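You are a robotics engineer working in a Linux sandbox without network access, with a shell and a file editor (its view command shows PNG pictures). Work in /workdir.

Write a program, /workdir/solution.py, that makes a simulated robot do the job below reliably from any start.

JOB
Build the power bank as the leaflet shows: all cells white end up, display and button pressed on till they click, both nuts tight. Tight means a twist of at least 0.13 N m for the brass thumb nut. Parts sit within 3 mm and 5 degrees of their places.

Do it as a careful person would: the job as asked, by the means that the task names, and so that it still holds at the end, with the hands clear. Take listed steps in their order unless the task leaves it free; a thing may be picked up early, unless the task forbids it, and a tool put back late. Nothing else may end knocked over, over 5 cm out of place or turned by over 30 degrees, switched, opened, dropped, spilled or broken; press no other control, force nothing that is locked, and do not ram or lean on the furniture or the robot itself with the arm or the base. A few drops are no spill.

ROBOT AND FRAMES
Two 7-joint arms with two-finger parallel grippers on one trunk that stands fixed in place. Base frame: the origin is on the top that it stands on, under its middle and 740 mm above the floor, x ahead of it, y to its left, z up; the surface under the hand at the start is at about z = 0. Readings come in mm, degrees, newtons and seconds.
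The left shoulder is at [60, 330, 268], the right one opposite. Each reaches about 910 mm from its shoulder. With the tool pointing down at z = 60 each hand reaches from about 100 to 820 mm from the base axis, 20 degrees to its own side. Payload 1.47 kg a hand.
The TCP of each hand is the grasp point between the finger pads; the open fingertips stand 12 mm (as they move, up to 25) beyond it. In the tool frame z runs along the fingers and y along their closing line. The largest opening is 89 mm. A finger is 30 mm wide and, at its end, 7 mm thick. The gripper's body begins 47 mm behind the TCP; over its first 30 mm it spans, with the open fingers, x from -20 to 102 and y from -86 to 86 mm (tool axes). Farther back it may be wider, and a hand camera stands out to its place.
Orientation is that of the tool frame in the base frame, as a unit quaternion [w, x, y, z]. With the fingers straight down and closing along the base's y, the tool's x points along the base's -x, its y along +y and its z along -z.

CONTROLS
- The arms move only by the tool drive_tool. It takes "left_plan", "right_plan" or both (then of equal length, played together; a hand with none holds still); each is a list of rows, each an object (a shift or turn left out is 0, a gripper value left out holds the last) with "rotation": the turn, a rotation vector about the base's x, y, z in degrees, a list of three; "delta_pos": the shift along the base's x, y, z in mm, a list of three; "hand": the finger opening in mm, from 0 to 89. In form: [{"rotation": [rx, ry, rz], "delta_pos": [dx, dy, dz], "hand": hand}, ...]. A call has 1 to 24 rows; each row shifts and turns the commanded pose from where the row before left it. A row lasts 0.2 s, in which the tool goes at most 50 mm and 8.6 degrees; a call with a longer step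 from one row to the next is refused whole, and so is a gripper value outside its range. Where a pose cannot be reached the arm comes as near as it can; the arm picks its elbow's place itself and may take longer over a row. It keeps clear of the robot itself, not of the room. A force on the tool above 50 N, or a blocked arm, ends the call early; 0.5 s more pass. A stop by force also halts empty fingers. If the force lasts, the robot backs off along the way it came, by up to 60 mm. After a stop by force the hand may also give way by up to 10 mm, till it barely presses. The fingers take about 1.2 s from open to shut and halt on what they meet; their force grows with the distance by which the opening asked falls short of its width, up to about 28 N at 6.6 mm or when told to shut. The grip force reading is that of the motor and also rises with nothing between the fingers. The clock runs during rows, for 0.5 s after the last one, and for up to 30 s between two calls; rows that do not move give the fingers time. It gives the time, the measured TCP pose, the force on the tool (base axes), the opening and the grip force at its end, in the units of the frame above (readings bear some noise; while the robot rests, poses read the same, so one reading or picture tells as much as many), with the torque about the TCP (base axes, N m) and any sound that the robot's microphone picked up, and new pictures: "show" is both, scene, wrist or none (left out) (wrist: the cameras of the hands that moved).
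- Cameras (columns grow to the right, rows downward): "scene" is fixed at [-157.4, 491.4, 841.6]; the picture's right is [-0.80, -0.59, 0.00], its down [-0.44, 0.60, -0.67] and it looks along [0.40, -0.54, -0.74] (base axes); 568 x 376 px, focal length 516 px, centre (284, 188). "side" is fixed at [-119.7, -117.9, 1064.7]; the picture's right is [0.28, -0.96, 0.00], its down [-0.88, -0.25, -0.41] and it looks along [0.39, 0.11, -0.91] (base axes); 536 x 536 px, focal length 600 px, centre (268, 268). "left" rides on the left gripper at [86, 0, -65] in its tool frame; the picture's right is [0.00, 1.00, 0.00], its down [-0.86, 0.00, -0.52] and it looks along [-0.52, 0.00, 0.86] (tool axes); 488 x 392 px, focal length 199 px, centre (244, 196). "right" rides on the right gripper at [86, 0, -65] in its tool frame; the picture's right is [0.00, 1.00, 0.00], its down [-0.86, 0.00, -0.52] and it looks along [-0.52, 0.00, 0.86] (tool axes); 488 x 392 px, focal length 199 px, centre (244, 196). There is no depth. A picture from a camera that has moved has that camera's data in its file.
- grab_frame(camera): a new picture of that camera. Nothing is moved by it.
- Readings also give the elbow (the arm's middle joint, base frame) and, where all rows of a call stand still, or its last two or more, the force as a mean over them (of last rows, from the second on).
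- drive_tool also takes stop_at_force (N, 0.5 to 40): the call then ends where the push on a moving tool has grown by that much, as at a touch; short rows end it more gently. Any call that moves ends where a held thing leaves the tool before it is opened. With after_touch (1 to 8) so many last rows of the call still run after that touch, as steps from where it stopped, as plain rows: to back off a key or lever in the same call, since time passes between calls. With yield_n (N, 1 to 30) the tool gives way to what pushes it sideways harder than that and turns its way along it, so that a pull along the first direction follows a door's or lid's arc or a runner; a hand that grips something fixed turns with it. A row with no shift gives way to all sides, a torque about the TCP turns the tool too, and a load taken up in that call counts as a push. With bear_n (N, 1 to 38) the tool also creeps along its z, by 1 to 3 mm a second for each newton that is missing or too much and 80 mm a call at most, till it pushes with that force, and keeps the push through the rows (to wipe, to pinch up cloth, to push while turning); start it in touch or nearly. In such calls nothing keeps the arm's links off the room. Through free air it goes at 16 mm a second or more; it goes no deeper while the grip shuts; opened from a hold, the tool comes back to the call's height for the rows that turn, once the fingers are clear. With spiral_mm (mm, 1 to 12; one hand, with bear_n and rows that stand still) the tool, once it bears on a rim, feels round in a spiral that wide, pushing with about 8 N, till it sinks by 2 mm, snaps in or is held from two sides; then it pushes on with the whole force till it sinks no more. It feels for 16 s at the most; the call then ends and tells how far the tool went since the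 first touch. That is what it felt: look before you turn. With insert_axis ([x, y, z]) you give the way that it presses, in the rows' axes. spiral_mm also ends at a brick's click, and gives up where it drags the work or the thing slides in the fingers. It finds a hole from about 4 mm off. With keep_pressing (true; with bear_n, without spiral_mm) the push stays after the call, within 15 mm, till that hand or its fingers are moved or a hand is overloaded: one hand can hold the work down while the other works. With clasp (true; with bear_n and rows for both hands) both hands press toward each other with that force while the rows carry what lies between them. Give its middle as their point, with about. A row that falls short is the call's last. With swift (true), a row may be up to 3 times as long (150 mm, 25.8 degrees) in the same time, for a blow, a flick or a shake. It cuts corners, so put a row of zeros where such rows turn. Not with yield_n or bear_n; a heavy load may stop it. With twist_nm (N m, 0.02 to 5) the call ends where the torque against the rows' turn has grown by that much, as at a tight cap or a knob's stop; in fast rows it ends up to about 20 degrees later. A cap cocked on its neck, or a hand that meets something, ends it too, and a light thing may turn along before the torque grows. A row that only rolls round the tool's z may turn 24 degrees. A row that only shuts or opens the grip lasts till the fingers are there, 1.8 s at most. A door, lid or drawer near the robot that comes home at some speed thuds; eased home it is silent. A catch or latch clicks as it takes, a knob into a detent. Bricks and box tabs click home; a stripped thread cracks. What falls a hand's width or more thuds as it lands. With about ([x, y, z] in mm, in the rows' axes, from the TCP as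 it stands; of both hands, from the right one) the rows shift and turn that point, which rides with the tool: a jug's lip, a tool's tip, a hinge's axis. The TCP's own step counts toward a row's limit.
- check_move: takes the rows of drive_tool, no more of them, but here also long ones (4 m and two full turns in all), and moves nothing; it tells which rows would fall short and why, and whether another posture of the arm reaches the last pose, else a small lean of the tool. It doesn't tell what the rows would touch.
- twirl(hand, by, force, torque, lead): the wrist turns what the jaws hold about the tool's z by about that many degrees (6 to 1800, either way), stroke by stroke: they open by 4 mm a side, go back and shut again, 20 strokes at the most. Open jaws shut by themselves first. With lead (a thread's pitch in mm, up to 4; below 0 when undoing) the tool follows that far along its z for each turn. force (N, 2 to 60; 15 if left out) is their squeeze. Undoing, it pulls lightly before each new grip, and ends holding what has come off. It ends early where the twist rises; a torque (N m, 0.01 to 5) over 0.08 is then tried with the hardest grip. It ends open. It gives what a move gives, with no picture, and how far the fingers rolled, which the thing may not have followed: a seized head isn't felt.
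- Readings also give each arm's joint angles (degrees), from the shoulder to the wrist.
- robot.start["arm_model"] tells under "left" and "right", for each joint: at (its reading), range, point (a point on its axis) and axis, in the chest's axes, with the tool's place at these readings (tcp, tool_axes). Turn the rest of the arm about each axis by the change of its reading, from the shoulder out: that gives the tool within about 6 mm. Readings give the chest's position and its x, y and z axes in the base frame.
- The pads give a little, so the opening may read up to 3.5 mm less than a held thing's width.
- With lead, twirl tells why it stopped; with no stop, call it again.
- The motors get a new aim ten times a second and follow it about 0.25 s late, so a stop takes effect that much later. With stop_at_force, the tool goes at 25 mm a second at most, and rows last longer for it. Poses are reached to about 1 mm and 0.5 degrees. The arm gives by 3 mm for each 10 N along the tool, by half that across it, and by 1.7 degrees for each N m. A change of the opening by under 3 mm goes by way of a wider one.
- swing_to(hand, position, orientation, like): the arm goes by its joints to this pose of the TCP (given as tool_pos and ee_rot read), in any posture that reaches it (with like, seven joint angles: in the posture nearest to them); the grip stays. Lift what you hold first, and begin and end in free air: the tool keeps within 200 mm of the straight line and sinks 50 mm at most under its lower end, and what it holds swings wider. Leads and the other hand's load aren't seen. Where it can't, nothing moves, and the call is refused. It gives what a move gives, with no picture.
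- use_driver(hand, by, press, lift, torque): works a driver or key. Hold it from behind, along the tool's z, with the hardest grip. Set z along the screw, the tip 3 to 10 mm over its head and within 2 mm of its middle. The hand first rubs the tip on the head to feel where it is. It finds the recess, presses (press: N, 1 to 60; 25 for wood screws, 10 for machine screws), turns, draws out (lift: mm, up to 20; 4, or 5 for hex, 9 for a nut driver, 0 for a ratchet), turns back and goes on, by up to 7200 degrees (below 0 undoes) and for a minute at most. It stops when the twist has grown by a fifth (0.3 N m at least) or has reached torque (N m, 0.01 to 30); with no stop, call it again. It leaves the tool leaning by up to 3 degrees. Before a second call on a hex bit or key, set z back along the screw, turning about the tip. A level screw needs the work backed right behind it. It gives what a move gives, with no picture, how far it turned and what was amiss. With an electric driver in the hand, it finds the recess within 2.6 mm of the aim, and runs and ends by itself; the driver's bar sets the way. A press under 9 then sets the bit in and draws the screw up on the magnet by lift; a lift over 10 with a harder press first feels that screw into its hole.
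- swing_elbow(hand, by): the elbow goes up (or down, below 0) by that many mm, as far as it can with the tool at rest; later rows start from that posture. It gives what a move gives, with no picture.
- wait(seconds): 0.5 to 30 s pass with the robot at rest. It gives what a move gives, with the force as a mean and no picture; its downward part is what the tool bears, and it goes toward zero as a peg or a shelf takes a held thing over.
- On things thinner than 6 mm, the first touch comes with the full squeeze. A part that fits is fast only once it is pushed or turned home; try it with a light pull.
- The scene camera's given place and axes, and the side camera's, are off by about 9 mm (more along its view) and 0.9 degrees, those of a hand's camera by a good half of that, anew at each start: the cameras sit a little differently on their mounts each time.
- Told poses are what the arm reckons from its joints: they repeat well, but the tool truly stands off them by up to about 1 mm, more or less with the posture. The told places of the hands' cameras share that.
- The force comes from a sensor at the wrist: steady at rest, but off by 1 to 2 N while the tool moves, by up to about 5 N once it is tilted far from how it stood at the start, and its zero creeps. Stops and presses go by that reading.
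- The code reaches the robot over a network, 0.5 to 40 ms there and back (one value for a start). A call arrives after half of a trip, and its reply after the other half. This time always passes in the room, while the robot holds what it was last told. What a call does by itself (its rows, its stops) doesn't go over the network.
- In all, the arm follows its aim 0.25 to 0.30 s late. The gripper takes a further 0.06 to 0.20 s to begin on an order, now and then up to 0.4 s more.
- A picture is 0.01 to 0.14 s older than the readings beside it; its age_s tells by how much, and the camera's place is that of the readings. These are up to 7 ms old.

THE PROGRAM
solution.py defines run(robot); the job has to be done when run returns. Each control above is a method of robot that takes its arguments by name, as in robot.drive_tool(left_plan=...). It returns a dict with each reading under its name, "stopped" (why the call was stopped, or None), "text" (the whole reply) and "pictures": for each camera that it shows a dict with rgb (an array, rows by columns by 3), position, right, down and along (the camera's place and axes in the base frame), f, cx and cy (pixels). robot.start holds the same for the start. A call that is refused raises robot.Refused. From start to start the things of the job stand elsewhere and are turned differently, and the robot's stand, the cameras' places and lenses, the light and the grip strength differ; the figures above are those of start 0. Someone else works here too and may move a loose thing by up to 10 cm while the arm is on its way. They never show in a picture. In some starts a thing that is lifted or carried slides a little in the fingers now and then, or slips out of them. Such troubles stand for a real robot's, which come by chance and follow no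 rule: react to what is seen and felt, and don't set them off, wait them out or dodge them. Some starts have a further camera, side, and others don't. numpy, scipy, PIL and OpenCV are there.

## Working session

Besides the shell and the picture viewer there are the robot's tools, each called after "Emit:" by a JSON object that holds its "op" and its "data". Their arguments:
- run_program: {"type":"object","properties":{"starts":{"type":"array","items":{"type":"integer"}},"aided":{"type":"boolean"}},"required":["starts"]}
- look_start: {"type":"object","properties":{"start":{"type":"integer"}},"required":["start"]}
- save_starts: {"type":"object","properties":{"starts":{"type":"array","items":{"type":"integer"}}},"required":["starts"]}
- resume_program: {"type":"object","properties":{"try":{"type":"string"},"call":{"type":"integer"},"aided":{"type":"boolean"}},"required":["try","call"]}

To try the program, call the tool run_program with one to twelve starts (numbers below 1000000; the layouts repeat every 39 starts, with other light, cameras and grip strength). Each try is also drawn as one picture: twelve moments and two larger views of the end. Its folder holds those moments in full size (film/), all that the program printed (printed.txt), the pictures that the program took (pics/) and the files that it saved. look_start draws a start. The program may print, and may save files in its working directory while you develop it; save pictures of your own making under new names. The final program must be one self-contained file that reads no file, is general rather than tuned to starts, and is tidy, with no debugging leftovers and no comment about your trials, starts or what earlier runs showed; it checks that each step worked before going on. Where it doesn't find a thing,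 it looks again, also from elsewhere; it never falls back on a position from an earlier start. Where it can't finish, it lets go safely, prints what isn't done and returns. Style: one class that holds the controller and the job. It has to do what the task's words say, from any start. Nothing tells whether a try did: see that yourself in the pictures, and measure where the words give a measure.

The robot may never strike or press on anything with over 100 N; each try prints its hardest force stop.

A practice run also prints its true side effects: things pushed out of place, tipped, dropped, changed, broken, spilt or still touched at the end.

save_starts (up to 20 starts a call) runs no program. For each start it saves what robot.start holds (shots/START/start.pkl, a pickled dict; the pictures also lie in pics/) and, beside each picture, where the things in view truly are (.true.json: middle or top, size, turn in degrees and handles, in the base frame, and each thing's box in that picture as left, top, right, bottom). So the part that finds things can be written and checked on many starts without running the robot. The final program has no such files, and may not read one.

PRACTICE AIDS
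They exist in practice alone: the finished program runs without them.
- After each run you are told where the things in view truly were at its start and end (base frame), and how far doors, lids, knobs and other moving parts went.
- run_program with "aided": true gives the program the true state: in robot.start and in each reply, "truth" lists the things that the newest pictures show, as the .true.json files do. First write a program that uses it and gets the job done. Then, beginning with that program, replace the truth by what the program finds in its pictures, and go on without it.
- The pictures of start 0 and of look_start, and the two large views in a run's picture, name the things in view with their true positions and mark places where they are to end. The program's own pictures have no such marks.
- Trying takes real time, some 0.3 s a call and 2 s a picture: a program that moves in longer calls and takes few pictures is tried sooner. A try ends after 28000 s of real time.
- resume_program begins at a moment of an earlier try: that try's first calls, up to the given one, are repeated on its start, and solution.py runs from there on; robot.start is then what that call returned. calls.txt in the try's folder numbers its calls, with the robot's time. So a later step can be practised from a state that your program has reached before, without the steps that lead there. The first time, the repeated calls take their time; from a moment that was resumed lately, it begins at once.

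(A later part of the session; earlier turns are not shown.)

```bash
cd /workdir; cat src/50_motion.py src/60_seeing.py
```

```text
# ----------------------------------------------------------------------------------------------
# The controller and the job
# ----------------------------------------------------------------------------------------------

CLEAR_HEIGHT = 125.0  # Above this the hand passes over everything that stands on the table.
NUT_TORQUE = 0.17
SEARCH_OFFSETS = ((0, 0), (0, 0), (0.9, 0), (-0.9, 0), (0, 0.9), (0, -0.9))
CLUTTER = prism(4000, 4000, -100, CLEAR_HEIGHT - 10)


class PowerBankBuilder:
    """Steps that go wrong raise RuntimeError; the step is then taken up again from what is seen."""

    def __init__(self, robot):
        self.robot = robot
        self.readings = dict(robot.start)
        chest = np.array(robot.start["chest position"])
        self.arms = {hand: arm_from(robot.start["arm_model"][hand], chest) for hand in HANDS}
        self.aims = {hand: self.tool(hand) for hand in HANDS}
        self.openings = {hand: self.width(hand) for hand in HANDS}
        self.loads = {hand: None for hand in HANDS}
        self.mounts = {hand: mount_by_fingers(robot.start["pictures"][hand]) for hand in HANDS}
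        self.random = np.random.default_rng(0)
        self.room = []
        self.things = []
        self.overview = []
        self.built = []
        self.vacated = []
        self.heard = ""

    # ------------------------------------------------------------------ readings and plain moves

    def call(self, control, **arguments):
        reply = getattr(self.robot, control)(**arguments)
        self.readings.update({key: value for key, value in reply.items() if key.startswith(HANDS)})
        self.heard += str(reply.get("heard", ""))
        return reply

    def tool(self, hand):
        w, x, y, z = self.readings[hand + "_ee_rot"]
        pose = shift(*self.readings[hand + "_tool_pos"])
        pose[:3, :3] = Rotation.from_quat([x, y, z, w]).as_matrix()
        return pose

    def joints(self, hand):
        return np.array(self.readings[hand + "_joint angles"], float)

    def width(self, hand):
        return self.readings[hand + "_gripper_width"]

    def force(self, hand):
        return np.array(self.readings[hand + "_ft_force"])

    def drive(self, hand, poses, opening=None, **options):
        """Takes the commanded pose through the given ones; returns why it stopped early, if it did."""
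        if opening is not None:
            self.openings[hand] = opening
        for first in range(0, len(poses), 24):
            line, rows = [self.aims[hand]] + poses[first:first + 24], []
            for start, end in zip(line, line[1:]):
                delta, rotation = step_between(start, end)
                rows.append({"delta_pos": delta.tolist(), "rotation": rotation.tolist()})
            if opening is not None:
                rows[0]["hand"] = float(opening)
            stopped = self.call("drive_tool", **{hand + "_plan": rows}, **options)["stopped"]
            self.aims[hand] = line[-1]
            if stopped:
                self.aims[hand] = self.tool(hand)
                if "row's line" in stopped:
                    dense = [p for a, b in zip(line, line[1:]) for p in [a] + poses_between(a, b, 0.1, 1)]
                    self.aims[hand] = min(dense, key=lambda pose: distance(pose, self.tool(hand)))
                return stopped
        return None

    def move(self, hand, target, opening=None, mm=45.0):
        """A straight move through free air."""
        stopped = self.drive(hand, poses_between(self.aims[hand], target, mm, 8), opening)
        if stopped:
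            raise RuntimeError(stopped)
        if distance(self.tool(hand), target) > 4:
            raise RuntimeError("the hand fell short of its aim")

    def settle(self, hand, target, point):
        """The arm stops up to a millimetre off. Comes down anew until a point of the tool is where it belongs."""
        aim = target
        for attempt in range(12):
            away = shift(*self.random.uniform((-1, -1, 5), (1, 1, 11))) @ aim
            stopped = self.drive(hand, poses_between(self.aims[hand], away, 15, 4) + [away, aim, aim, aim])
            if stopped:
                raise RuntimeError(stopped)
            miss = (apply(target, [point]) - apply(self.tool(hand), [point]))[0] * (1, 1, 0)
            trace("miss", miss[:2])
            if np.linalg.norm(miss) < 0.25 + 0.025 * attempt:
                return
            aim = shift(*(0.3 * miss)) @ aim

    def feel(self, hand, delta, force, mm):
        """Shifts the hand in rows of so many mm until the push on it has grown by the force; tells if it did."""
        target = shift(*delta) @ self.aims[hand]
        stopped = self.drive(hand, poses_between(self.aims[hand], target, mm, 8), stop_at_force=force)
        if stopped and "as much as was asked" not in stopped:
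            raise RuntimeError(stopped)
        return bool(stopped)

    def can_move(self, hand, target):
        delta, rotation = step_between(self.aims[hand], target)
        rows = [{"delta_pos": (delta / 6).tolist(), "rotation": (rotation / 6).tolist()}] * 6
        return "fall short" not in self.call("check_move", **{hand + "_plan": rows})["text"]

    def creep(self, hand, target):
        """A slow straight move among the things, which ends at any touch."""
        if self.drive(hand, poses_between(self.aims[hand], target, 5, 4), stop_at_force=4):
            raise RuntimeError("the hand met something on its way")

    def set_opening(self, hand, opening):
        self.drive(hand, [self.aims[hand]], opening)

    def swing(self, hand, posture, target=None):
        target = arm_state(self.arms[hand], posture)[0][0] if target is None else target
        x, y, z, w = Rotation.from_matrix(target[:3, :3]).as_quat().tolist()
        stopped = self.call("swing_to", hand=hand, position=target[:3, 3].tolist(), orientation=[w, x, y, z],
                            like=posture.tolist())["stopped"]
        self.aims[hand] = self.tool(hand) if stopped else target
        if stopped:
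            raise RuntimeError(stopped)

    # ------------------------------------------------------------------ keeping clear

    def hand_balls(self, hand):
        """The gripper as it is now, with what it holds."""
        balls, load = gripper_balls(self.width(hand)), self.loads[hand]
        return balls if load is None else np.concatenate([balls, load_balls(load.kind, load.in_hand)])

    def fixtures(self, hand):
        """Everything fixed that this hand has to avoid, but for its own arm's foot."""
        return self.room + CAMERA_POST + self.parked_arm(HANDS[hand == "left"])

    def parked_arm(self, hand):
        return placed(shift(*self.arms[hand].foot), ARM_FOOT + [cylinder(104, 215, 600)])

    def arm_gaps(self, hand, postures, balls):
        """For each posture the gap of the arm to the room, and of the arm and hand to the arm itself."""
        arm = self.arms[hand]
        tools, centres = arm_state(arm, postures)
        gap = gap_to(self.fixtures(hand) + [CLUTTER], centres, ARM_RADII)
        bulk = balls[balls[:, 3] > 5]
        outer = np.concatenate([centres[:, ARM_LINKS > 5], apply(tools, bulk[:, :3])], 1)
        radii = np.r_[ARM_RADII[ARM_LINKS > 5] - 4, bulk[:, 3]]
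        own = np.minimum(gap_between(outer, radii, centres[:, ARM_LINKS < 4], ARM_RADII[ARM_LINKS < 4]),
                         gap_to(placed(shift(*arm.foot), ARM_FOOT), outer, radii))
        forearm = (ARM_LINKS == 4) | (ARM_LINKS == 5) & (ARM_BALLS[:, 3] < 800)
        own = np.minimum(own, gap_between(outer[:, -len(bulk):], bulk[:, 3], centres[:, forearm], ARM_RADII[forearm]))
        wrist = (ARM_LINKS == 5) & (ARM_BALLS[:, 3] > 780)
        own = np.minimum(own, gap_between(centres[:, wrist], ARM_RADII[wrist] - 4,
                                          centres[:, ARM_LINKS < 3], ARM_RADII[ARM_LINKS < 3]))
        other = gap_to(self.parked_arm(HANDS[hand == "left"]), outer, radii, 60.0)
        return np.minimum.reduce([gap, own - 12, other - 22])

    def travel_gaps(self, hand, postures, balls):
        """For each posture the smallest gap of arm and hand on a way above the things on the table."""
        other = HANDS[hand == "left"]
        tools, centres = arm_state(self.arms[hand], postures)
        hand_centres = apply(tools, balls[:, :3])
        solids = self.fixtures(hand) + [CLUTTER] + placed(shift(*self.arms[hand].foot), ARM_FOOT)
        gap = np.minimum(self.arm_gaps(hand, postures, balls), gap_to(solids, hand_centres, balls[:, 3]))
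        other_tool, other_centres = arm_state(self.arms[other], self.joints(other))
        other_centres = np.concatenate([other_centres[0], apply(other_tool[0], [(0, 0, -40), (20, 0, -100)])])
        other_radii = np.r_[ARM_RADII, 95, 100]
        coarse = (balls[:, 3] > 5) | (np.arange(len(balls)) % 4 == 0)
        return np.minimum(gap, gap_between(np.concatenate([centres, hand_centres[:, coarse]], 1),
                                           np.r_[ARM_RADII, balls[coarse, 3]], other_centres, other_radii))

    def route(self, hand, goal, direct):
        """Postures that lead to the goal by clear, straight joint moves, or None."""
        arm, start, balls = self.arms[hand], self.joints(hand), self.hand_balls(hand)
        ends = np.array([start, goal])
        end_gaps = self.travel_gaps(hand, ends, balls)
        if end_gaps[1] < 0:
            return None

        def clear(a, b):
            line = joint_line(a, b)
            away = np.abs(line[:, None] - ends)[..., :6].max(-1)
            needed = np.minimum(12.0, (np.minimum(end_gaps, 12) - 2 + 0.25 * np.maximum(away - 6, 0)).min(1))
            places = arm_state(arm, line)[0][:, :3, 3]
            chord = np.linspace(places[0], places[-1], len(places))
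            return (np.linalg.norm(places - chord, axis=1).max() < 170
                    and places[:, 2].min() > min(places[0, 2], places[-1, 2]) - 40
                    and (self.travel_gaps(hand, line, balls) >= needed).all())

        if direct and clear(start, goal):
            return [goal]
        trees = [[[start]], [[goal]]]
        for attempt in range(400):
            sample = start + (goal - start) * self.random.uniform(size=7)
            sample += self.random.normal(size=7) * (12 + attempt / 6) * np.array([1, 1, 1, 1, 0.5, 1, 0])
            sample[[1, 3]] -= self.random.uniform(0, 20), self.random.uniform(0, 30)
            sample = np.clip(sample, arm.limits[:, 0] + 8, arm.limits[:, 1] - 8)
            if self.travel_gaps(hand, sample, balls)[0] < 12:
                continue
            joined = []
            for tree in trees:
                nearest = sorted(tree, key=lambda path: np.abs(path[-1] - sample).sum() + 100 * len(path))[:2]
                path = next((path for path in nearest if clear(path[-1], sample)), None)
                if path:
                    tree.append(path + [sample])
                    joined.append(path)
            if len(joined) == 2:
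                way, short = joined[0] + [sample] + joined[1][::-1], [0]
                while short[-1] < len(way) - 1:
                    short.append(next(k for k in range(len(way) - 1 - (short == [0]), short[-1], -1)
                                      if k == short[-1] + 1 or clear(way[short[-1]], way[k])))
                return [way[k] for k in short[1:]]
        return None

    def park(self, hand, shoulder=90.0):
        """Stands the arm upright, out of the other one's way, with its shoulder turned as given."""
        posture = np.array([shoulder, 0, 30 - shoulder, 20, 0, 40, self.joints(hand)[6].clip(-150, 150)])
        if np.abs(posture - self.joints(hand)).max() > 8:
            self.follow_route(hand, posture)

    def follow_route(self, hand, posture, target=None):
        for attempt in range(6):
            way = self.route(hand, posture, attempt == 0)
            if way is None:
                break
            try:
                for via in way[:-1]:
                    self.swing(hand, via)
                return self.swing(hand, posture, target)
            except self.robot.Refused:
                continue
        raise RuntimeError("no clear way for the %s arm" % hand)

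    def travel(self, hand, posture, target, opening=None):
        """Brings the hand to a pose above the things on the table, in the given posture."""
        self.park(HANDS[hand == "left"])
        if opening is not None and abs(opening - self.width(hand)) > 1.5:
            self.set_opening(hand, opening)
        self.follow_route(hand, posture, target)

    def best_posture(self, hand, poses, balls, near=None):
        """The cost and the posture of the arm at the first pose from which it best follows them all."""
        arm = self.arms[hand]
        near = self.joints(hand) if near is None else near
        postures = current = postures_for(arm, poses[0], near)
        if not len(postures):
            return np.inf, None
        gap, room = self.arm_gaps(hand, current, balls), joint_room(arm, current)
        for pose in [p for a, b in zip(poses, poses[1:]) for p in poses_between(a, b, 45, 15)]:
            current, reached = solve_joints(arm, pose, current, 3)
            gap = np.minimum(gap, np.where(reached, self.arm_gaps(hand, current, balls), -1))
            room = np.minimum(room, joint_room(arm, current))
        stretch = np.maximum(0, 55 - np.minimum(postures[:, 3], current[:, 3]))
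        cost = (np.abs(postures - near).max(1) / 60 + np.abs(postures[:, [2, 4]]).sum(1) / 90
                + np.maximum(0, 25 - gap) / 5 + np.maximum(0, 20 - room) / 4 + stretch / 8)
        cost[(gap < 2) | (room < 3)] = np.inf
        return cost.min(), postures[cost.argmin()]

    # ------------------------------------------------------------------ seeing

    def view(self, hand, picture):
        axes = np.array([picture["right"], picture["down"], picture["along"]]).T
        tool, load = self.tool(hand), self.loads[hand]
        tool[:3, :3] = Rotation.from_matrix(axes @ NOMINAL_MOUNT[:3, :3].T).as_matrix()
        fingers = placed(tool, gripper_blinds(self.width(hand)))
        held = placed(tool @ load.in_hand, load.kind.solids) if load else []
        view = view_of(picture, tool @ self.mounts[hand], fingers + held + self.posts())
        view.hand, view.tool, view.fingers, view.colours = hand, tool, fingers, colours_of(view)
        return view

    def look(self, hand):
        self.call("wait", seconds=0.5)
        return self.view(hand, self.call("grab_frame", camera=hand)["pictures"][hand])

    def look_from(self, hand, offsets):
        """A view from the first of these offsets, along the tool's level axes, that the arm can get to."""
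        arm, home, balls = self.arms[hand], self.aims[hand], self.hand_balls(hand)
        for offset in offsets:
            tool = shift(*(level(home)[:3, :3] @ offset)) @ home
            posture, reached = solve_joints(arm, tool, self.joints(hand), 6)
            if (reached[0] and joint_room(arm, posture)[0] > 4 and self.travel_gaps(hand, posture, balls)[0] > 5
                    and self.can_move(hand, tool)):
                self.move(hand, tool)
                break
        return self.look(hand)

    def posts(self):
        return CAMERA_POST + [solid for arm in self.arms.values() for solid in placed(shift(*arm.foot), ARM_FOOT)]

    def table_area(self, centre=None, reach=0.0):
        """The part of the table that things can be on; with a centre, as much of it as lies within reach of that."""
        area = np.array([-60, self.room[0].pose[1, 3] + 100, self.room[1].pose[0, 3] - 100, 440])
        if centre is None:
            return area
        x, y = np.clip(centre[:2, 3], area[:2], area[2:])
        return np.clip([x - reach, y - reach, x + reach, y + reach], np.tile(area[:2], 2), np.tile(area[2:], 2))

    def look_round(self, area, thoroughness):
        """Takes pictures from above till each patch of the area is seen that well; gives them."""
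        patches = grid(np.arange(area[0] + 30, min(area[2], 640), 25), np.arange(area[1] + 30, area[3] - 30, 25), [10])
        patches = patches[gap_to(self.room + self.posts(), patches[:, None] + (0, 0, 50), np.zeros(1)) > 20]
        balls, blank = gripper_balls(89), SimpleNamespace(**vars(self.overview[0]))

        def worth(camera):
            blank.pose = camera
            pixels, inside = project(blank, patches)
            inside &= (pixels[:, 1] < 225) & ~hidden(camera[:3, 3], patches, self.posts() + self.room[2:])
            return inside * np.minimum(sharpness(camera, patches), 0.6)

        table = self.table_area()
        stations = [shift(x, y, 225) @ turn(z=yaw) @ DOWN for x, y, yaw in self.random.uniform(
            (max(80, area[0] - 60), max(table[1] + 90, area[1] - 60), 0),
            (min(560, area[2] + 120), min(table[3] - 60, area[3] + 60), 360), (400, 3))]
        stations = [tool for tool in stations
                    if gap_to(self.room + self.posts(), apply(tool, balls[:, :3]), balls[:, 3]) > 20]
        worths = np.array([worth(tool @ NOMINAL_MOUNT) for tool in stations])
        needed, views = np.full(len(patches), thoroughness), []
        for hand in HANDS:
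            own = (patches[:, 1] > 60) if hand == "left" else np.ones(len(patches), bool)
            untried = np.ones(len(stations), bool)
            for _ in range(4 if hand == "left" else 10):
                gains = np.minimum(worths, needed * own).sum(1) * untried
                for k in np.argsort(-gains)[:40]:
                    untried[k] = False
                    cost, posture = self.best_posture(hand, [stations[k]], balls)
                    if cost < 6:
                        break
                if gains[k] < 5 or cost >= 6:
                    break
                try:
                    self.travel(hand, posture, stations[k], None if self.loads[hand] else 89)
                except RuntimeError:
                    continue
                views.append(self.look(hand))
                needed = np.maximum(0, needed - worths[k])
        return views

    def missing(self, kind):
        held = [load for load in self.loads.values() if load]
        return kind.count - sum(thing.kind is kind for thing in self.things + self.built + held)

    def forget(self, thing):
        self.things = [other for other in self.things if other is not thing]

    def take_stock(self, views, kinds, area):
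        """Adds to the known things those of the kinds that are still missing and that the views show."""
        found = [thing for kind in kinds if self.missing(kind) for thing in find(kind, views, area) if is_sure(thing)]
        for thing in sorted(found, key=lambda thing: -thing.support):
            if self.missing(thing.kind) and not any(overlap(thing, other) for other in self.things + self.built[:1]):
                trace("found", thing)
                self.things.append(thing)

    def survey(self):
        """Finds the room and the parts, and with them where exactly the cameras sit on the hands."""
        self.overview = [self.view(hand, self.robot.start["pictures"][hand]) for hand in HANDS]
        self.room = room_from(self.overview)
        for attempt in range(3):
            self.overview += self.look_round(self.table_area(), 0.55)
            for _ in range(2):
                self.take_stock(self.overview, PARTS + (RACK, TRAY), self.table_area())
                adjust_mounts(self.mounts, self.overview,
                              [thing for thing in self.things if not thing.kind.leans and thing.kind in PARTS])
            self.room = room_from(self.overview)
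            trace("survey", len(self.overview), [kind.name for kind in PARTS + (RACK, TRAY) if self.missing(kind)])
            if not any(self.missing(kind) for kind in PARTS):
                break
        for thing in self.things:
            near = best_views(self.overview, thing.pose[:3, 3] + (0, 0, thing.kind.height), 4)
            thing.pose = fit_lying(thing.kind, thing.pose, near, 1.5)[0]

    def search(self, kind, centre=None):
        """Looks for a part that is missing: round where it was last, or else all over the table."""
        area = self.table_area(centre, 160)
        trace("search", kind.name, area)
        self.take_stock(self.look_round(area, 0.9), [kind], area)

    def move_assembly(self, pose):
        for part in self.built:
            part.pose = pose @ part.seat

    def fit_assembly(self, parts, views, off):
        """Fits these of the built parts to the views; gives the base's pose and how well they bear it out."""
        edges = np.concatenate([placed_edges(part.seat, part.kind.edges) for part in parts])
        pose, support, amount = fit(edges, self.built[0].pose, views, (off, off, 0.3, 0.01, 0.01, 0.7 * off),
                                    self.solids(self.built + self.things))
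        trace("assembly", self.built[0], pose, support, amount)
        return level(pose), support

    def sight_assembly(self, views):
        """Corrects the assembly's pose from new views, and looks for it if it is not there."""
        home = self.built[0].pose
        self.move_assembly(level(home, 0))
        pose, support = self.fit_assembly(self.built, views, 2)
        if support > 0.32:
            return self.move_assembly(pose)
        area = self.table_area(home, 180)
        views = self.look_round(area, 1.3)
        outline = SimpleNamespace(**{**vars(BASE), "colour": SOLID_COLOURS})
        best = 0.32, home
        for start in [home] + [pose for pose, _ in colour_matches(outline, views, area, 6)]:
            if start[:3, 0] @ home[:3, 0] < 0:
                start = start @ turn(z=180)
            self.move_assembly(level(start, 0))
            self.move_assembly(self.fit_assembly(self.built, views, 4)[0])
            pose, support = self.fit_assembly(self.built, views, 1.5)
            best = max(best, (support, pose), key=lambda entry: entry[0])
        self.move_assembly(best[1])
        raise RuntimeError("the power bank is not where it was")
```

```bash
cd /workdir; cat src/70_handling.py
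```

```text
    # ------------------------------------------------------------------ choosing how to hold a part

    def solids(self, things):
        return [solid for thing in things for solid in placed(thing.pose, thing.kind.solids)]

    def obstacles(self, but=None):
        return self.solids(thing for thing in self.things + self.built if thing is not but) + self.room + self.posts()

    def column_gaps(self, tool, opening, obstacles, stops=(0,)):
        """The gripper's gap to the obstacles on its way straight down, for each of some heights above a pose."""
        balls = gripper_balls(opening)
        rises = np.r_[stops, max(stops) + np.array([12, 30, 55, 85, 120])]
        gaps = gap_to(obstacles, apply(tool, balls[:, :3]) + rises[:, None, None] * (0, 0, 1), balls[:, 3], 12.0)
        return np.minimum.accumulate(gaps[::-1])[::-1][:len(stops)]

    def best_approach(self, hand, kind, options, balls, near):
        """Of options (cost, tool pose, ...) for coming down, the cheapest that the arm can follow."""
        best = np.inf, None, None
        for option in sorted(options, key=lambda option: option[0]):
            if option[0] + 0.8 < best[0]:
                cost, posture = self.best_posture(hand, [above(option[1], kind.tips + 8), option[1]], balls, near)
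                best = min(best, (option[0] + cost, option, posture), key=lambda entry: entry[0])
        return best

    def pick_options(self, thing, grip):
        kind, obstacles, options = thing.kind, self.obstacles(thing), []
        for way in ways_round(kind):
            tool = thing.pose @ way @ grip
            tried = sum(distance(tool, pose) < 5 and tool[:3, 0] @ pose[:3, 0] > 0.9 for pose in thing.failed)
            if self.column_gaps(tool, kind.hold + 5, self.solids([thing]))[0] < 0:
                continue
            for play, cost in ((9, 0), (5, 1.5)):
                gap = self.column_gaps(tool, kind.hold + play, obstacles)[0]
                if gap > 0.8:
                    options.append((cost + 8 * tried + 0.06 * max(0, 12 - gap) ** 2, tool, way, kind.hold + play))
        return options

    def place_options(self, kind, in_hand, goals, but=None):
        obstacles, options, drops = self.obstacles(but), [], np.arange(kind.drop + 1)
        for goal in [goal @ way for goal in goals for way in ways_round(kind)]:
            gaps = self.column_gaps(goal @ inverse(in_hand), kind.hold + 5, obstacles, drops)
            costs = 0.05 * np.maximum(0, 8 - gaps) ** 2 + 5 * np.maximum(0, 1.5 - gaps)
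            drop = np.argmin(costs + 0.6 * drops)
            if gaps[drop] > -0.5:
                options.append((costs[drop] + 0.1 * drop, shift(z=drop) @ goal @ inverse(in_hand), goal, drop))
        return options

    def plan(self, thing, goals):
        """The best hand and grip with which to take the thing to one of the goals, or None."""
        best, kind = SimpleNamespace(cost=np.inf), thing.kind
        for extra, grip in grips_on(kind):
            if extra + 2 > best.cost:
                break
            picks = self.pick_options(thing, grip)
            places = self.place_options(kind, inverse(grip), goals, thing) if picks else []
            for hand in HANDS if places else []:
                balls = gripper_balls(kind.hold + 9)
                cost, pick, posture = self.best_approach(hand, kind, picks, balls, self.joints(hand))
                if extra + cost < best.cost:
                    cost += extra + self.best_approach(hand, kind, places, balls, posture)[0]
                    if cost < best.cost:
                        best = SimpleNamespace(cost=cost, thing=thing, hand=hand, grip=grip, posture=posture,
                                               tool=pick[1], way=pick[2], opening=pick[3], goals=goals)
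        return best if best.cost < np.inf else None

    def free_seats(self, kind):
        return [self.built[0].pose @ seat for seat in kind.seats
                if not any(part.kind is kind and distance(part.seat, seat) < 1 for part in self.built)]

    def strain(self, points):
        """For each hand, how awkward it is to work at the points: close to its foot, far off, or by the camera post."""
        spans = np.array([np.linalg.norm((points - self.arms[hand].foot)[..., :2], axis=-1) for hand in HANDS])
        return (np.maximum(0, 290 - spans) / 15 + np.maximum(0, spans - 630) ** 2 / 1000
                + np.maximum(0, 170 - np.linalg.norm(points[..., :2], axis=-1)) / 20)

    def free_spots(self, kind, cost):
        """Some poses on bare table at which a part has room; cost rates the places of its ends, lower being better."""
        points = map_points((60, -720, 560, 360))
        bare = colour_shares(self.overview, points, [BLUE])[0] > 0.6
        for solid in self.vacated:
            bare |= depth_outside(solid, points + (0, 0, 1)) < 10
        for solid in self.obstacles():
            bare &= depth_outside(solid, points + (0, 0, 1)) > 0
        room = cv2.distanceTransform(np.pad(bare, 1).astype(np.uint8), cv2.DIST_L2, 5)[1:-1, 1:-1] * MAP_STEP
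        yaws = np.arange(0, 180, 15 if kind.turns else 180)
        poses = np.array([shift(x, y) for x, y in grid(np.arange(120, 501, 10), np.arange(-660, 301, 10))])
        poses = (poses[:, None] @ np.array([turn(z=yaw) for yaw in yaws])).reshape(-1, 4, 4)
        ends = apply(poses, grid(np.linspace(-1, 1, 3) * (kind.length - kind.width) / 2, [0], [0]))
        rows, columns = ((ends - points[0, 0])[..., :2] / MAP_STEP).astype(int).transpose(2, 0, 1)
        gaps = room[rows, columns].min(1) - kind.width / 2
        costs = np.where(gaps > 14, cost(ends) + np.maximum(0, 45 - gaps) / 12, np.inf)
        spots = []
        while len(spots) < 4 and costs.min() < np.inf:
            spots.append(poses[costs.argmin()])
            costs[np.linalg.norm(poses[:, :3, 3] - spots[-1][:3, 3], axis=1) < 35] = np.inf
        return spots

    def handy_spots(self, kind):
        """Free spots that both hands get to."""
        return self.free_spots(kind, lambda ends: self.strain(ends).max(-1).sum(0))

    # ------------------------------------------------------------------ picking up and putting down

    def refit(self, thing, views, off):
        """Corrects a loose thing's pose from new views, and looks for it if it is not there."""
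        blinds = self.solids(other for other in self.things + self.built if other is not thing)
        pose, support, amount = fit_lying(thing.kind, thing.pose, views, off, blinds)
        if len(views) > 1:
            support = fit_lying(thing.kind, pose, views[-1:], 0.5, blinds)[1]
        trace("refit", thing, pose, support, amount)
        if support < 0.36:
            self.forget(thing)
            self.move(views[-1].hand, above(self.aims[views[-1].hand]))
            self.search(thing.kind, thing.pose)
            raise RuntimeError("the %s is not where it was" % thing.kind.name)
        thing.pose = pose

    def pick(self, plan):
        thing, hand, kind = plan.thing, plan.hand, plan.thing.kind
        self.travel(hand, plan.posture, above(plan.tool), plan.opening)
        views = [self.look(hand)]
        self.refit(thing, views, 3)
        clear = max(kind.height - kind.tips + 12, 25)
        hover = thing.pose @ plan.way @ plan.grip @ shift(z=-clear)
        thing.failed.append(thing.pose @ plan.way @ plan.grip)
        self.move(hand, above(hover))
        self.creep(hand, hover)
        views.append(self.look(hand))
        self.refit(thing, views, 1.5)
        tool = thing.pose @ plan.way @ plan.grip
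        self.move(hand, tool @ shift(z=-clear))
        if not self.feel(hand, tool[:3, 2] * (clear - 3), 3, 3):
            self.feel(hand, tool[:3, 2] * (3 + 4 * (kind.tips < 1)), 2, 1)
        short = (tool[:3, 3] - self.tool(hand)[:3, 3]) @ tool[:3, 2]
        if short > 2.5:
            raise RuntimeError("something is in the way of the fingers")
        self.set_opening(hand, kind.hold - 2)
        self.set_opening(hand, 0)
        trace("grip", short, self.width(hand), self.force(hand))
        if not -4.5 < self.width(hand) - kind.hold < 2:
            self.set_opening(hand, plan.opening)
            raise RuntimeError("the grip on the %s failed" % kind.name)
        in_hand = inverse(self.tool(hand)) @ thing.pose @ plan.way
        self.forget(thing)
        self.vacated += [] if kind.leans or kind is CELL else self.solids([thing])
        in_hand = shift(y=-in_hand[1, 3]) @ in_hand
        self.loads[hand] = SimpleNamespace(kind=kind, in_hand=in_hand, gripped=in_hand)
        self.move(hand, shift(z=20) @ self.aims[hand], mm=10)
        self.rise(hand)

    def rise(self, hand):
        load = self.loads[hand]
        clear = above(self.aims[hand], load.kind.tips if load else 0)
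        if distance(clear, self.aims[hand]) > 2:
            self.move(hand, clear, mm=25)

    def back_out(self, hand):
        """Rises straight up, or, if the arm cannot, on a clear way that turns and leans toward its own foot."""
        load, start, balls = self.loads[hand], self.aims[hand], self.hand_balls(hand)
        clear = above(start, load.kind.tips if load else 0)
        if distance(clear, start) < 2 or self.can_move(hand, clear):
            return self.rise(hand)
        inward = (self.arms[hand].foot - start[:3, 3]) * (1, 1, 0)
        for lean, yaw in grid((0, 25, -25, 50), (0, 25, -25, 50, -50)):
            target = shift(*(lean * inward / np.linalg.norm(inward))) @ clear @ turn(z=yaw)
            way = apply(np.array([start] + poses_between(start, target, 5, 5)), balls[:, :3])
            gaps = gap_to(self.obstacles(), way, balls[:, 3])
            if gaps.min() >= min(gaps[0], 2) and self.can_move(hand, target):
                return self.move(hand, target, mm=10)
        raise RuntimeError("the %s hand cannot rise" % hand)

    def refit_load(self, hand, view):
        """Corrects how the part sits in the fingers, in which it may have slid."""
        load, view = self.loads[hand], SimpleNamespace(**{**vars(view), "blinds": view.fingers})
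        yaw = 0.5 if load.kind.turns else 0.01
        firm, slid = (fit(load.kind.edges, view.tool @ load.gripped, [view], spread)
                      for spread in ((0.8, 0.3, 0.4, 0.4, 0.8, yaw), (4, 0.3, 4, 0.5, 6, yaw)))
        pose, support, amount = slid if slid[1] > firm[1] + 0.1 else firm
        trace("load", load, inverse(view.tool) @ pose, support, amount)
        if pose is slid[0]:
            trace("SLID", firm[1], slid[1])
            load.gripped = inverse(view.tool) @ pose
        load.in_hand = inverse(view.tool) @ pose

    def carry(self, hand, goals):
        """Brings the held part over the handiest of the goals; gives that and how far above it to let go."""
        load, balls = self.loads[hand], self.hand_balls(hand)
        options = self.place_options(load.kind, load.in_hand, goals)
        _, option, posture = self.best_approach(hand, load.kind, options, balls, self.joints(hand))
        if option is None:
            return None, 0
        _, tool, goal, drop = option
        over = above(tool, load.kind.tips)
        self.travel(hand, self.best_posture(hand, [over, tool], balls, posture)[1], over)
        return goal, drop

    def release(self, hand):
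        self.set_opening(hand, self.loads[hand].kind.hold + 5)
        self.loads[hand] = None
        self.rise(hand)

    def put_down(self, hand, spots=None):
        """Stands the held part on a free spot of the table."""
        load = self.loads[hand]
        goal, _ = self.carry(hand, spots or self.handy_spots(load.kind))
        if goal is None:
            raise RuntimeError("there is no room for the %s" % load.kind.name)
        self.refit_load(hand, self.look(hand))
        self.creep(hand, shift(z=12) @ goal @ inverse(load.in_hand))
        self.feel(hand, (0, 0, -16), 2, 1)
        self.things.append(SimpleNamespace(kind=load.kind, pose=goal, failed=[]))
        self.release(hand)

    # ------------------------------------------------------------------ fitting a part

    def held_height(self, hand, frame):
        """How high the underside of the held part is in the assembly."""
        return (inverse(frame) @ self.tool(hand) @ self.loads[hand].in_hand)[2, 3]

    def lower(self, hand, frame, height, force, mm):
        """Lowers the held part toward a height in the assembly till it bears so hard; gives the height reached."""
        self.feel(hand, (0, 0, height - self.held_height(hand, frame)), force, mm)
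        trace("lower", height, self.held_height(hand, frame), self.force(hand))
        return self.held_height(hand, frame)

    def insert(self, hand, frame, seat, drop):
        """Pushes the lined-up part home; tells whether it got there."""
        kind, home = self.loads[hand].kind, seat[2, 3] + drop
        self.heard = ""
        if kind in (BUTTON, DISPLAY):
            for force in (2, 5, 9):
                if "snap" not in self.heard:
                    self.lower(hand, frame, home - 5, force, 0.7)
            return "snap" in self.heard
        if kind is NUT:
            return self.lower(hand, frame, home, 2, 0.7) < kind.entry - 0.7
        entered = kind.entry - 4.5
        if all(self.lower(hand, frame, entered, force, 0.7) > entered + 1.2 for force in (2.5, 6)):
            return False
        return any(self.lower(hand, frame, home - 3 * (not drop), force, mm) < seat[2, 3] + kind.drop + 1.5
                   for force, mm in ((3, 2.5), (7, 1), (11, 1)))

    def install(self, hand):
        """Fits the held part to the assembly, lets go of it and checks that it sits."""
        load = self.loads[hand]
        kind, base = load.kind, self.built[0].pose
        goal, drop = self.carry(hand, self.free_seats(kind))
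        if goal is None:
            self.put_down(hand)
            raise RuntimeError("the %s has to be held otherwise" % kind.name)
        seat = inverse(base) @ goal
        views = [self.look_from(hand, [(-45, 45, 0), (-45, -45, 0), (-45, 0, 0), (0, 50, 0), (0, -50, 0)])]
        self.refit_load(hand, views[0])
        self.sight_assembly(views)
        hover = shift(z=max(kind.entry + 12 - seat[2, 3], 25)) @ seat
        self.move(hand, above(self.built[0].pose @ hover @ inverse(load.in_hand), kind.tips))
        for offset in SEARCH_OFFSETS:
            self.creep(hand, self.built[0].pose @ hover @ inverse(load.in_hand))
            views.append(self.look(hand))
            self.refit_load(hand, views[-1])
            self.move_assembly(self.fit_assembly(self.built, views, 1.5)[0])
            frame = self.fit_assembly([part for part in self.built if part.kind is kind.guide], views, 0.5)[0]
            lined_up = frame @ shift(*offset, kind.entry + 2.5 - seat[2, 3]) @ seat
            self.settle(hand, lined_up @ inverse(load.in_hand), load.in_hand[:3, 3])
            if self.insert(hand, frame, seat, drop):
                break
            self.move(hand, shift(z=hover[2, 3] - self.held_height(hand, frame)) @ self.aims[hand], mm=10)
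            views = []
        else:
            raise RuntimeError("the %s does not go on" % kind.name)
        if kind is NUT:
            self.tighten(hand)
        self.release(hand)
        self.add_part(kind, seat)
        self.check_seat(hand, self.built[-1])

    def add_part(self, kind, seat):
        """Notes a fitted part. The board may go on either way round; it then sets the way for all others."""
        self.built.append(SimpleNamespace(kind=kind, seat=seat, pose=self.built[0].pose @ seat))
        if kind is BOARD and seat[0, 0] < 0:
            for part in self.built[1:]:
                part.seat = turn(z=180) @ part.seat
            self.move_assembly(self.built[0].pose @ turn(z=180))

    def check_seat(self, hand, part):
        view = self.look(hand)
        self.move_assembly(self.fit_assembly(self.built, [view], 1.5)[0])
        blinds = self.solids(other for other in self.built if other is not part)
        pose, support, amount = fit(part.kind.edges, part.pose, [view], (1, 1, 2, 0.5, 0.5, 0.5), blinds)
        trace("seated", part, pose, support, amount)

    def tighten(self, hand):
        """Runs the nut down its rod, then measures that it bears more twist than is asked for."""
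        for _ in range(8):
            stopped = self.call("twirl", hand=hand, by=1800, lead=0.7, torque=NUT_TORQUE)["stopped"]
            self.aims[hand] = self.tool(hand)
            if stopped:
                self.set_opening(hand, 0)
                turns = [self.aims[hand] @ turn(z=angle) for angle in np.arange(0.5, 12.1, 0.5)]
                if "torque grew" in (self.drive(hand, turns, twist_nm=NUT_TORQUE - 0.02) or ""):
                    return
        raise RuntimeError("the nut does not come tight")

    # ------------------------------------------------------------------ the job

    def fetch(self, kind):
        """Picks up a part of the kind with a hand that can fit it; gives that hand."""
        if not any(thing.kind is kind for thing in self.things):
            self.search(kind)
        things = sorted((thing for thing in self.things if thing.kind is kind),
                        key=lambda thing: distance(thing.pose, self.built[0].pose) + 300 * len(thing.failed))
        for goals in (self.free_seats, self.handy_spots):
            for thing in things:
                plan = self.plan(thing, goals(kind))
                if plan:
                    trace("plan", plan.hand, plan.cost, plan.opening)
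                    self.pick(plan)
                    return plan.hand
        raise RuntimeError("no %s is found within reach" % kind.name)

    def recover(self):
        """After a step went wrong: brings the hands up, and looks for what they have lost."""
        self.call("wait", seconds=1.5)
        for hand in HANDS:
            load, self.aims[hand] = self.loads[hand], self.tool(hand)
            lost = load and abs(self.width(hand) - load.kind.hold) > 5
            if lost:
                self.loads[hand] = None
            self.back_out(hand)
            if lost:
                self.search(load.kind, self.tool(hand))

    def fit_part(self, kind):
        count = len(self.built)
        for attempt in range(4):
            try:
                if attempt:
                    self.recover()
                self.install(next((hand for hand in HANDS if self.loads[hand]), None) or self.fetch(kind))
            except (RuntimeError, self.robot.Refused) as trouble:
                print("%s: %s" % (kind.name, trouble))
            if len(self.built) > count:
                return True
        return False

    def set_up_base(self):
        """Moves the base to a handier spot if the arms that get to the parts can hardly work on it where it is."""
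        base = next(thing for thing in self.things if thing.kind is BASE)
        fetching = self.strain(np.array([thing.pose[:3, 3] for thing in self.things if thing.kind in PARTS[1:]]))
        fetching -= fetching.min(0)

        def cost(ends):
            working = self.strain(ends).max(-1)
            return (fetching[:, None] + working[..., None]).min(0).max(-1)

        now = cost(apply(base.pose, [(x, 0, 0) for x in (-31, 31)])[None])[0]
        trace("base", now)
        if now > 3.5:
            spots = self.free_spots(BASE, cost)
            plan = next((plan for plan in (self.plan(base, [spot]) for spot in spots) if plan), None)
            trace("spots", [(spot[:2, 3].round(), round(yaw_of(spot))) for spot in spots], plan and plan.cost)
            if plan:
                self.pick(plan)
                self.put_down(plan.hand, plan.goals)
                base = self.things[-1]
        self.forget(base)
        self.built.append(SimpleNamespace(kind=BASE, seat=np.eye(4), pose=base.pose))

    def build(self):
        self.survey()
        self.set_up_base()
        self.assemble()

    def assemble(self):
        for kind in PARTS[1:]:
            while sum(part.kind is kind for part in self.built) < kind.count:
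                if not self.fit_part(kind):
                    print("Not done from the %s on." % kind.name)
                    return
        for hand in HANDS:
            self.park(hand)
        print("done")


def run(robot):
    PowerBankBuilder(robot).build()
```

```bash
cd /workdir; cat dev.py exp_run.py build.sh off.py lg.py ed.py slides.py; ls; ls runs 2>/dev/null | tail -30; nproc
```

```text
# ---- development only
import pickle as _pickle, time as _time, os as _os, glob as _glob
np.set_printoptions(suppress=True,precision=2,linewidth=170)
def _logged(cls):
    plain=cls.call
    def call(self,control,**a):
        if not hasattr(self,'log'): self.log=[]; self.ncall=0; self.tag=''
        self.ncall+=1
        j0=self.joints(a['hand']) if control=='swing_to' else None
        try: r=plain(self,control,**a)
        except self.robot.Refused as e:
            tprint('  REFUSED',self.ncall,control,e)
            if control=='swing_to':
                with open('swings.txt','a') as f: _print(self.ncall,a['hand'],*np.r_[j0,a['like'],np.full(7,np.nan)].round(1),0,file=f)
            raise
        if control=='swing_to':
            with open('swings.txt','a') as f: _print(self.ncall,a['hand'],*np.r_[j0,a['like'],self.joints(a['hand'])].round(1),r['time']-self.readings.get('time',0),file=f)
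        if r.get('stopped') and 'by as much as was asked' not in r['stopped']: tprint('  STOP',self.ncall,control,r['stopped'])
        extra={k:v for k,v in r.items() if not k.startswith(HANDS+('stopped',)) and k not in('text','stopped','pictures','truth','time','taken','chest position','chest axes','head pan, tilt')}
        if extra: tprint('  extra',self.ncall,extra)
        if 'time' in r: self.readings['time']=r['time']
        for c,p in r.get('pictures',{}).items():
            self.log.append(dict(n=self.ncall,truth=r.get('truth'),load=self.loads.get(c) and (self.loads[c].kind.name,self.loads[c].in_hand),tag=self.tag,cam=c,mount=self.mounts.get(c),pic={k:v for k,v in p.items() if k!='rgb'},readings={k:v for k,v in self.readings.items() if k not in('pictures','text','truth','arm_model')}))
        self.last=r
        return r
    cls.call=call
_logged(PowerBankBuilder)
def _save(b): _pickle.dump(getattr(b,'log',[]),open('log.pkl','wb'))
_KINDS={k.name:k for k in PARTS+(RACK,TRAY)}
class _P(_pickle.Pickler):
    def persistent_id(self,o):
        if isinstance(o,SimpleNamespace) and hasattr(o,'edges') and _KINDS.get(getattr(o,'name',0)) is o: return o.name
class _U(_pickle.Unpickler):
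    def persistent_load(self,n): return _KINDS[n]
def _checkpoint(b,name=''):
    st={k:v for k,v in vars(b).items() if k not in('robot','log','last','overview','readings')}
    st['readings']={k:v for k,v in b.readings.items() if k not in('pictures','text','truth')}
    st['overview']=[SimpleNamespace(**{**vars(v),'image':v.image.astype(np.float16)}) for v in b.overview] if name=='survey' else None
    _P(open('state_%04d.pkl'%b.ncall,'wb')).dump(st); tprint('== checkpoint',name,'call',b.ncall,'t',b.readings.get('time'))
def _restore(robot,path,first=None):
    b=PowerBankBuilder.__new__(PowerBankBuilder); vars(b).update(_U(open(path,'rb')).load()); b.robot=robot; b.log=[]
    if b.overview is None: b.overview=_U(open(first,'rb')).load()['overview'] if first else []
    for v in b.overview: v.image=v.image.astype(np.float32)
    return b
def _p(T): return '(%.1f %.1f %.1f y%.1f t%.1f)'%(*T[:3,3],yaw_of(T),tilt_of(T))
def _d(A,B):
    d,r=step_between(np.eye(4),inverse(A)@B); return '[%.2f %.2f %.2f|%.2f %.2f %.2f]'%(*d,*r)
QUIET=set()
_print=print
def tprint(*a,**k):
    with open('trace.txt','a') as f: _print(*a,file=f,**k)
def print(*a,**k):
    if _os.path.basename(_os.getcwd())!='workdir': tprint('!!',*a,**k)
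    _print(*a,**k)
def trace(what,*a):
    out=[]
    if what in QUIET or _os.path.basename(_os.getcwd())=='workdir' and 'all' not in QUIET: return
    if what=='miss': tprint('(%.1f %.1f)'%tuple(a[0]),end=''); return
    if what in('refit','assembly','target','seated'):
        t,pose,s,n=a; out=[t.kind.name.split()[-1],_p(pose),_d(t.pose,pose),'%.2f/%.0f'%(s,n)]
    elif what=='found':
        t=a[0]; out=[t.kind.name,_p(t.pose),'%.2f %.2f'%(t.support,t.match)]
    elif what=='load':
        l,pose,s,n=a; out=[_d(l.in_hand,pose),'now',_d(DOWN,pose),'%.2f/%.0f'%(s,n)]
    else: out=[np.round(x,2) if isinstance(x,(float,np.ndarray)) else x for x in a]
    (_print if 'all' in QUIET else tprint)(' ',what,*out)
def _sync(b,n):
    b.readings.update({k:v for k,v in b.robot.start.items() if k.startswith(HANDS)}); b.aims={h:b.tool(h) for h in HANDS}; b.ncall=n
def _patch(cls):
    fit_part,assemble=cls.fit_part,cls.assemble
    def fp(self,kind):
        self.tag=kind.name.split()[-1]; tprint('---',kind.name,self.ncall,self.readings.get('time'),'cpu %.0f'%_time.process_time())
        r=fit_part(self,kind); _checkpoint(self,kind.name); return r
    def asm(self):
        if len(self.built)==1: _checkpoint(self,'survey')
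        return assemble(self)
    cls.fit_part,cls.assemble=fp,asm
_patch(PowerBankBuilder)
def run(robot):
    import traceback
    b=PowerBankBuilder(robot)
    try: b.build()
    except Exception as e:
        tprint(traceback.format_exc()); _print('CRASH',repr(e)[:100])
    finally: _save(b); tprint('end',b.ncall,b.readings.get('time'),'cpu %.0f'%_time.process_time())
#!/bin/bash
cd /workdir; cat src/*.py > core.py
if [ -n "$1" ]; then cat core.py dev.py "$@" > solution.py; else cp core.py solution.py; fi
python3 -m py_compile solution.py && wc -l solution.py; date
import glob,sys,os
os.chdir('/workdir')
exec(open('/workdir/core.py').read()); exec(open('/workdir/dev.py').read())
import lg
def st(run,k=-1):
    fs=sorted(glob.glob('runs/%s/state_*.pkl'%run))
    f=fs[k] if abs(k)<25 else 'runs/%s/state_%04d.pkl'%(run,k)
    return _restore(None,f,fs[0])
def show(b):
    for h in HANDS: print(' ',h,b.joints(h),_p(b.tool(h)),b.loads[h] and b.loads[h].kind.name,'gap',b.travel_gaps(h,b.joints(h)[None],b.hand_balls(h)),b.arm_gaps(h,b.joints(h)[None],b.hand_balls(h)))
__all__=[k for k in globals() if not k.startswith('__')]
import pickle,glob,cv2,numpy as np
from types import SimpleNamespace
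def entries(run):
    log=pickle.load(open(run+'/log.pkl','rb')); fs=sorted(f for f in glob.glob(run+'/pics/*.png'))
    fs=[f for f in fs if f.endswith(('left.png','right.png'))]; fs=sorted(fs,key=lambda f:int(f.split('/')[-1].split('_')[0]))[-len(log):]
    for e,f in zip(log,fs): e['file']=f
    return log
def view(g,e,posts=()):
    K={k.name:k for k in g['PARTS']}
    pic=dict(e['pic'],rgb=cv2.imread(e['file'])[...,::-1])
    B=g['PowerBankBuilder']; b=B.__new__(B); b.readings=e['readings']; b.mounts={e['cam']:e['mount']}; b.posts=lambda:list(posts)
    b.loads={e['cam']:e['load'] and SimpleNamespace(kind=K[e['load'][0]],in_hand=e['load'][1])}
    v=b.view(e['cam'],pic); v.file=e['file']; v.tag=e['tag']; v.n=e['n']; v.rgb=pic['rgb']; v.width=b.width(e['cam']); v.load=b.loads[e['cam']]
    return v
def views(g,run): return [view(g,e) for e in entries(run)]
def draw(g,v,edges,pose,scale=5,half=45,blinds=(),col=(0,255,0),centre=None):
    local=g['inverse'](pose)@v.pose; rays=local[:3,3]-edges['point']
    f,w=(edges['face']*rays).sum(1)>0,(edges['wall']*rays).sum(1)>0
    pts=g['apply'](pose,edges['point']); keep=np.where(edges['flat'],f,f!=w)&~g['hidden'](v.pose[:3,3],pts,list(blinds))
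    px,_=g['project'](v,pts); c=(px.mean(0) if centre is None else centre).round().astype(int)
    im=cv2.warpAffine(v.rgb,np.array([[scale,0,scale*(half-c[0])],[0,scale,scale*(half-c[1])]],float),(2*half*scale,)*2,flags=cv2.INTER_CUBIC)
    im=(255*(im/255.)**0.7).astype(np.uint8)
    for p in px[keep]: cv2.circle(im,tuple(((p-c+half)*scale).round().astype(int).tolist()),1,col,-1)
    return im
def sub(p,*pairs):
    p='/workdir/src/'+p; s=open(p).read()
    for a,b in pairs:
        assert s.count(a)==1,(p,a,s.count(a)); s=s.replace(a,b)
    open(p,'w').write(s)
from off import *
K={k.name:k for k in PARTS}
AL={'lid':'top plate','button':'button','display':'display','thumb nut':'nut'}
def rel(e):
    name,ih=e['load']; r=e['readings']; h=e['cam']
    w,x,y,z=r[h+'_ee_rot']; T=shift(*r[h+'_tool_pos']); T[:3,:3]=Rotation.from_quat([x,y,z,w]).as_matrix()
    c=[t for t in e['truth'] or [] if AL.get(name,name) in t['name'] and (name!='cell' or t['name'].endswith('cell'))]
    if not c: return
    k=K[name]; top=max((s.pose[2,3]+s.half[2]) for s in k.solids)
    est=apply(T@ih,[(0,0,top/2)])[0]; t=min(c,key=lambda t:np.linalg.norm(t['centre']-est))
    return T[:3,:3].T@(t['centre']-est),t['tilt'],tilt_of(T@ih),tilt_of(T)
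if __name__=='__main__':
  np.set_printoptions(precision=1)
  for run in sys.argv[1:]:
    log=pickle.load(open(run+'/log.pkl','rb')) if (pickle:=__import__('pickle')) else 0; last=None; out=[]; n=0
    for e in log:
        if not e['load']: last=None; continue
        x=rel(e); k=0 if last is None else last+1; last=k
        if x is None or k>1: continue
        n+=k==0
        if np.abs(x[0]).max()>1.9 or abs(x[1]-x[2])>2.5: out.append('%s#%d@%d %s t%d/%.0f'%(e['load'][0].split()[-1],k,e['n'],*x[:3]))
    print(run[5:],n,'; '.join(out))
__pycache__
build.sh
bundle0.py
bundle1.py
bundle2.py
calib0.pkl
carve.pkl
carve.py
carvev.py
cols.py
core.py
data.py
det1.py
det2.py
det3.py
dev.py
dev_load.py
dims.py
ed.py
exp_a.py
exp_b.py
exp_collect.py
exp_lib.py
exp_run.py
exp_survey.py
exp_sw.py
fing.py
kin0.py
lg.py
lib0.py
lib1.py
m1.py
models0.py
off.py
ortho.py
parts1.py
pics
poses1.pkl
post.py
runs
shots
slides.py
solution.py
sph.py
src
src_v1
start0
t1.py
t2.py
t3.py
t4.py
t5.py
t6.py
t7.py
t8.py
tools.py
v
vd.py
028_start5
029_start5
030_start0
030_start1
030_start2
030_start3
030_start4
030_start6
030_start7
030_start8
031_start7
032_start0
032_start1
032_start6
033_start0
033_start1
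033_start6
034_start0
034_start1
034_start10
034_start11
034_start12
034_start14
034_start2
034_start3
034_start4
034_start7
034_start8
034_start9
035_start0
2
```

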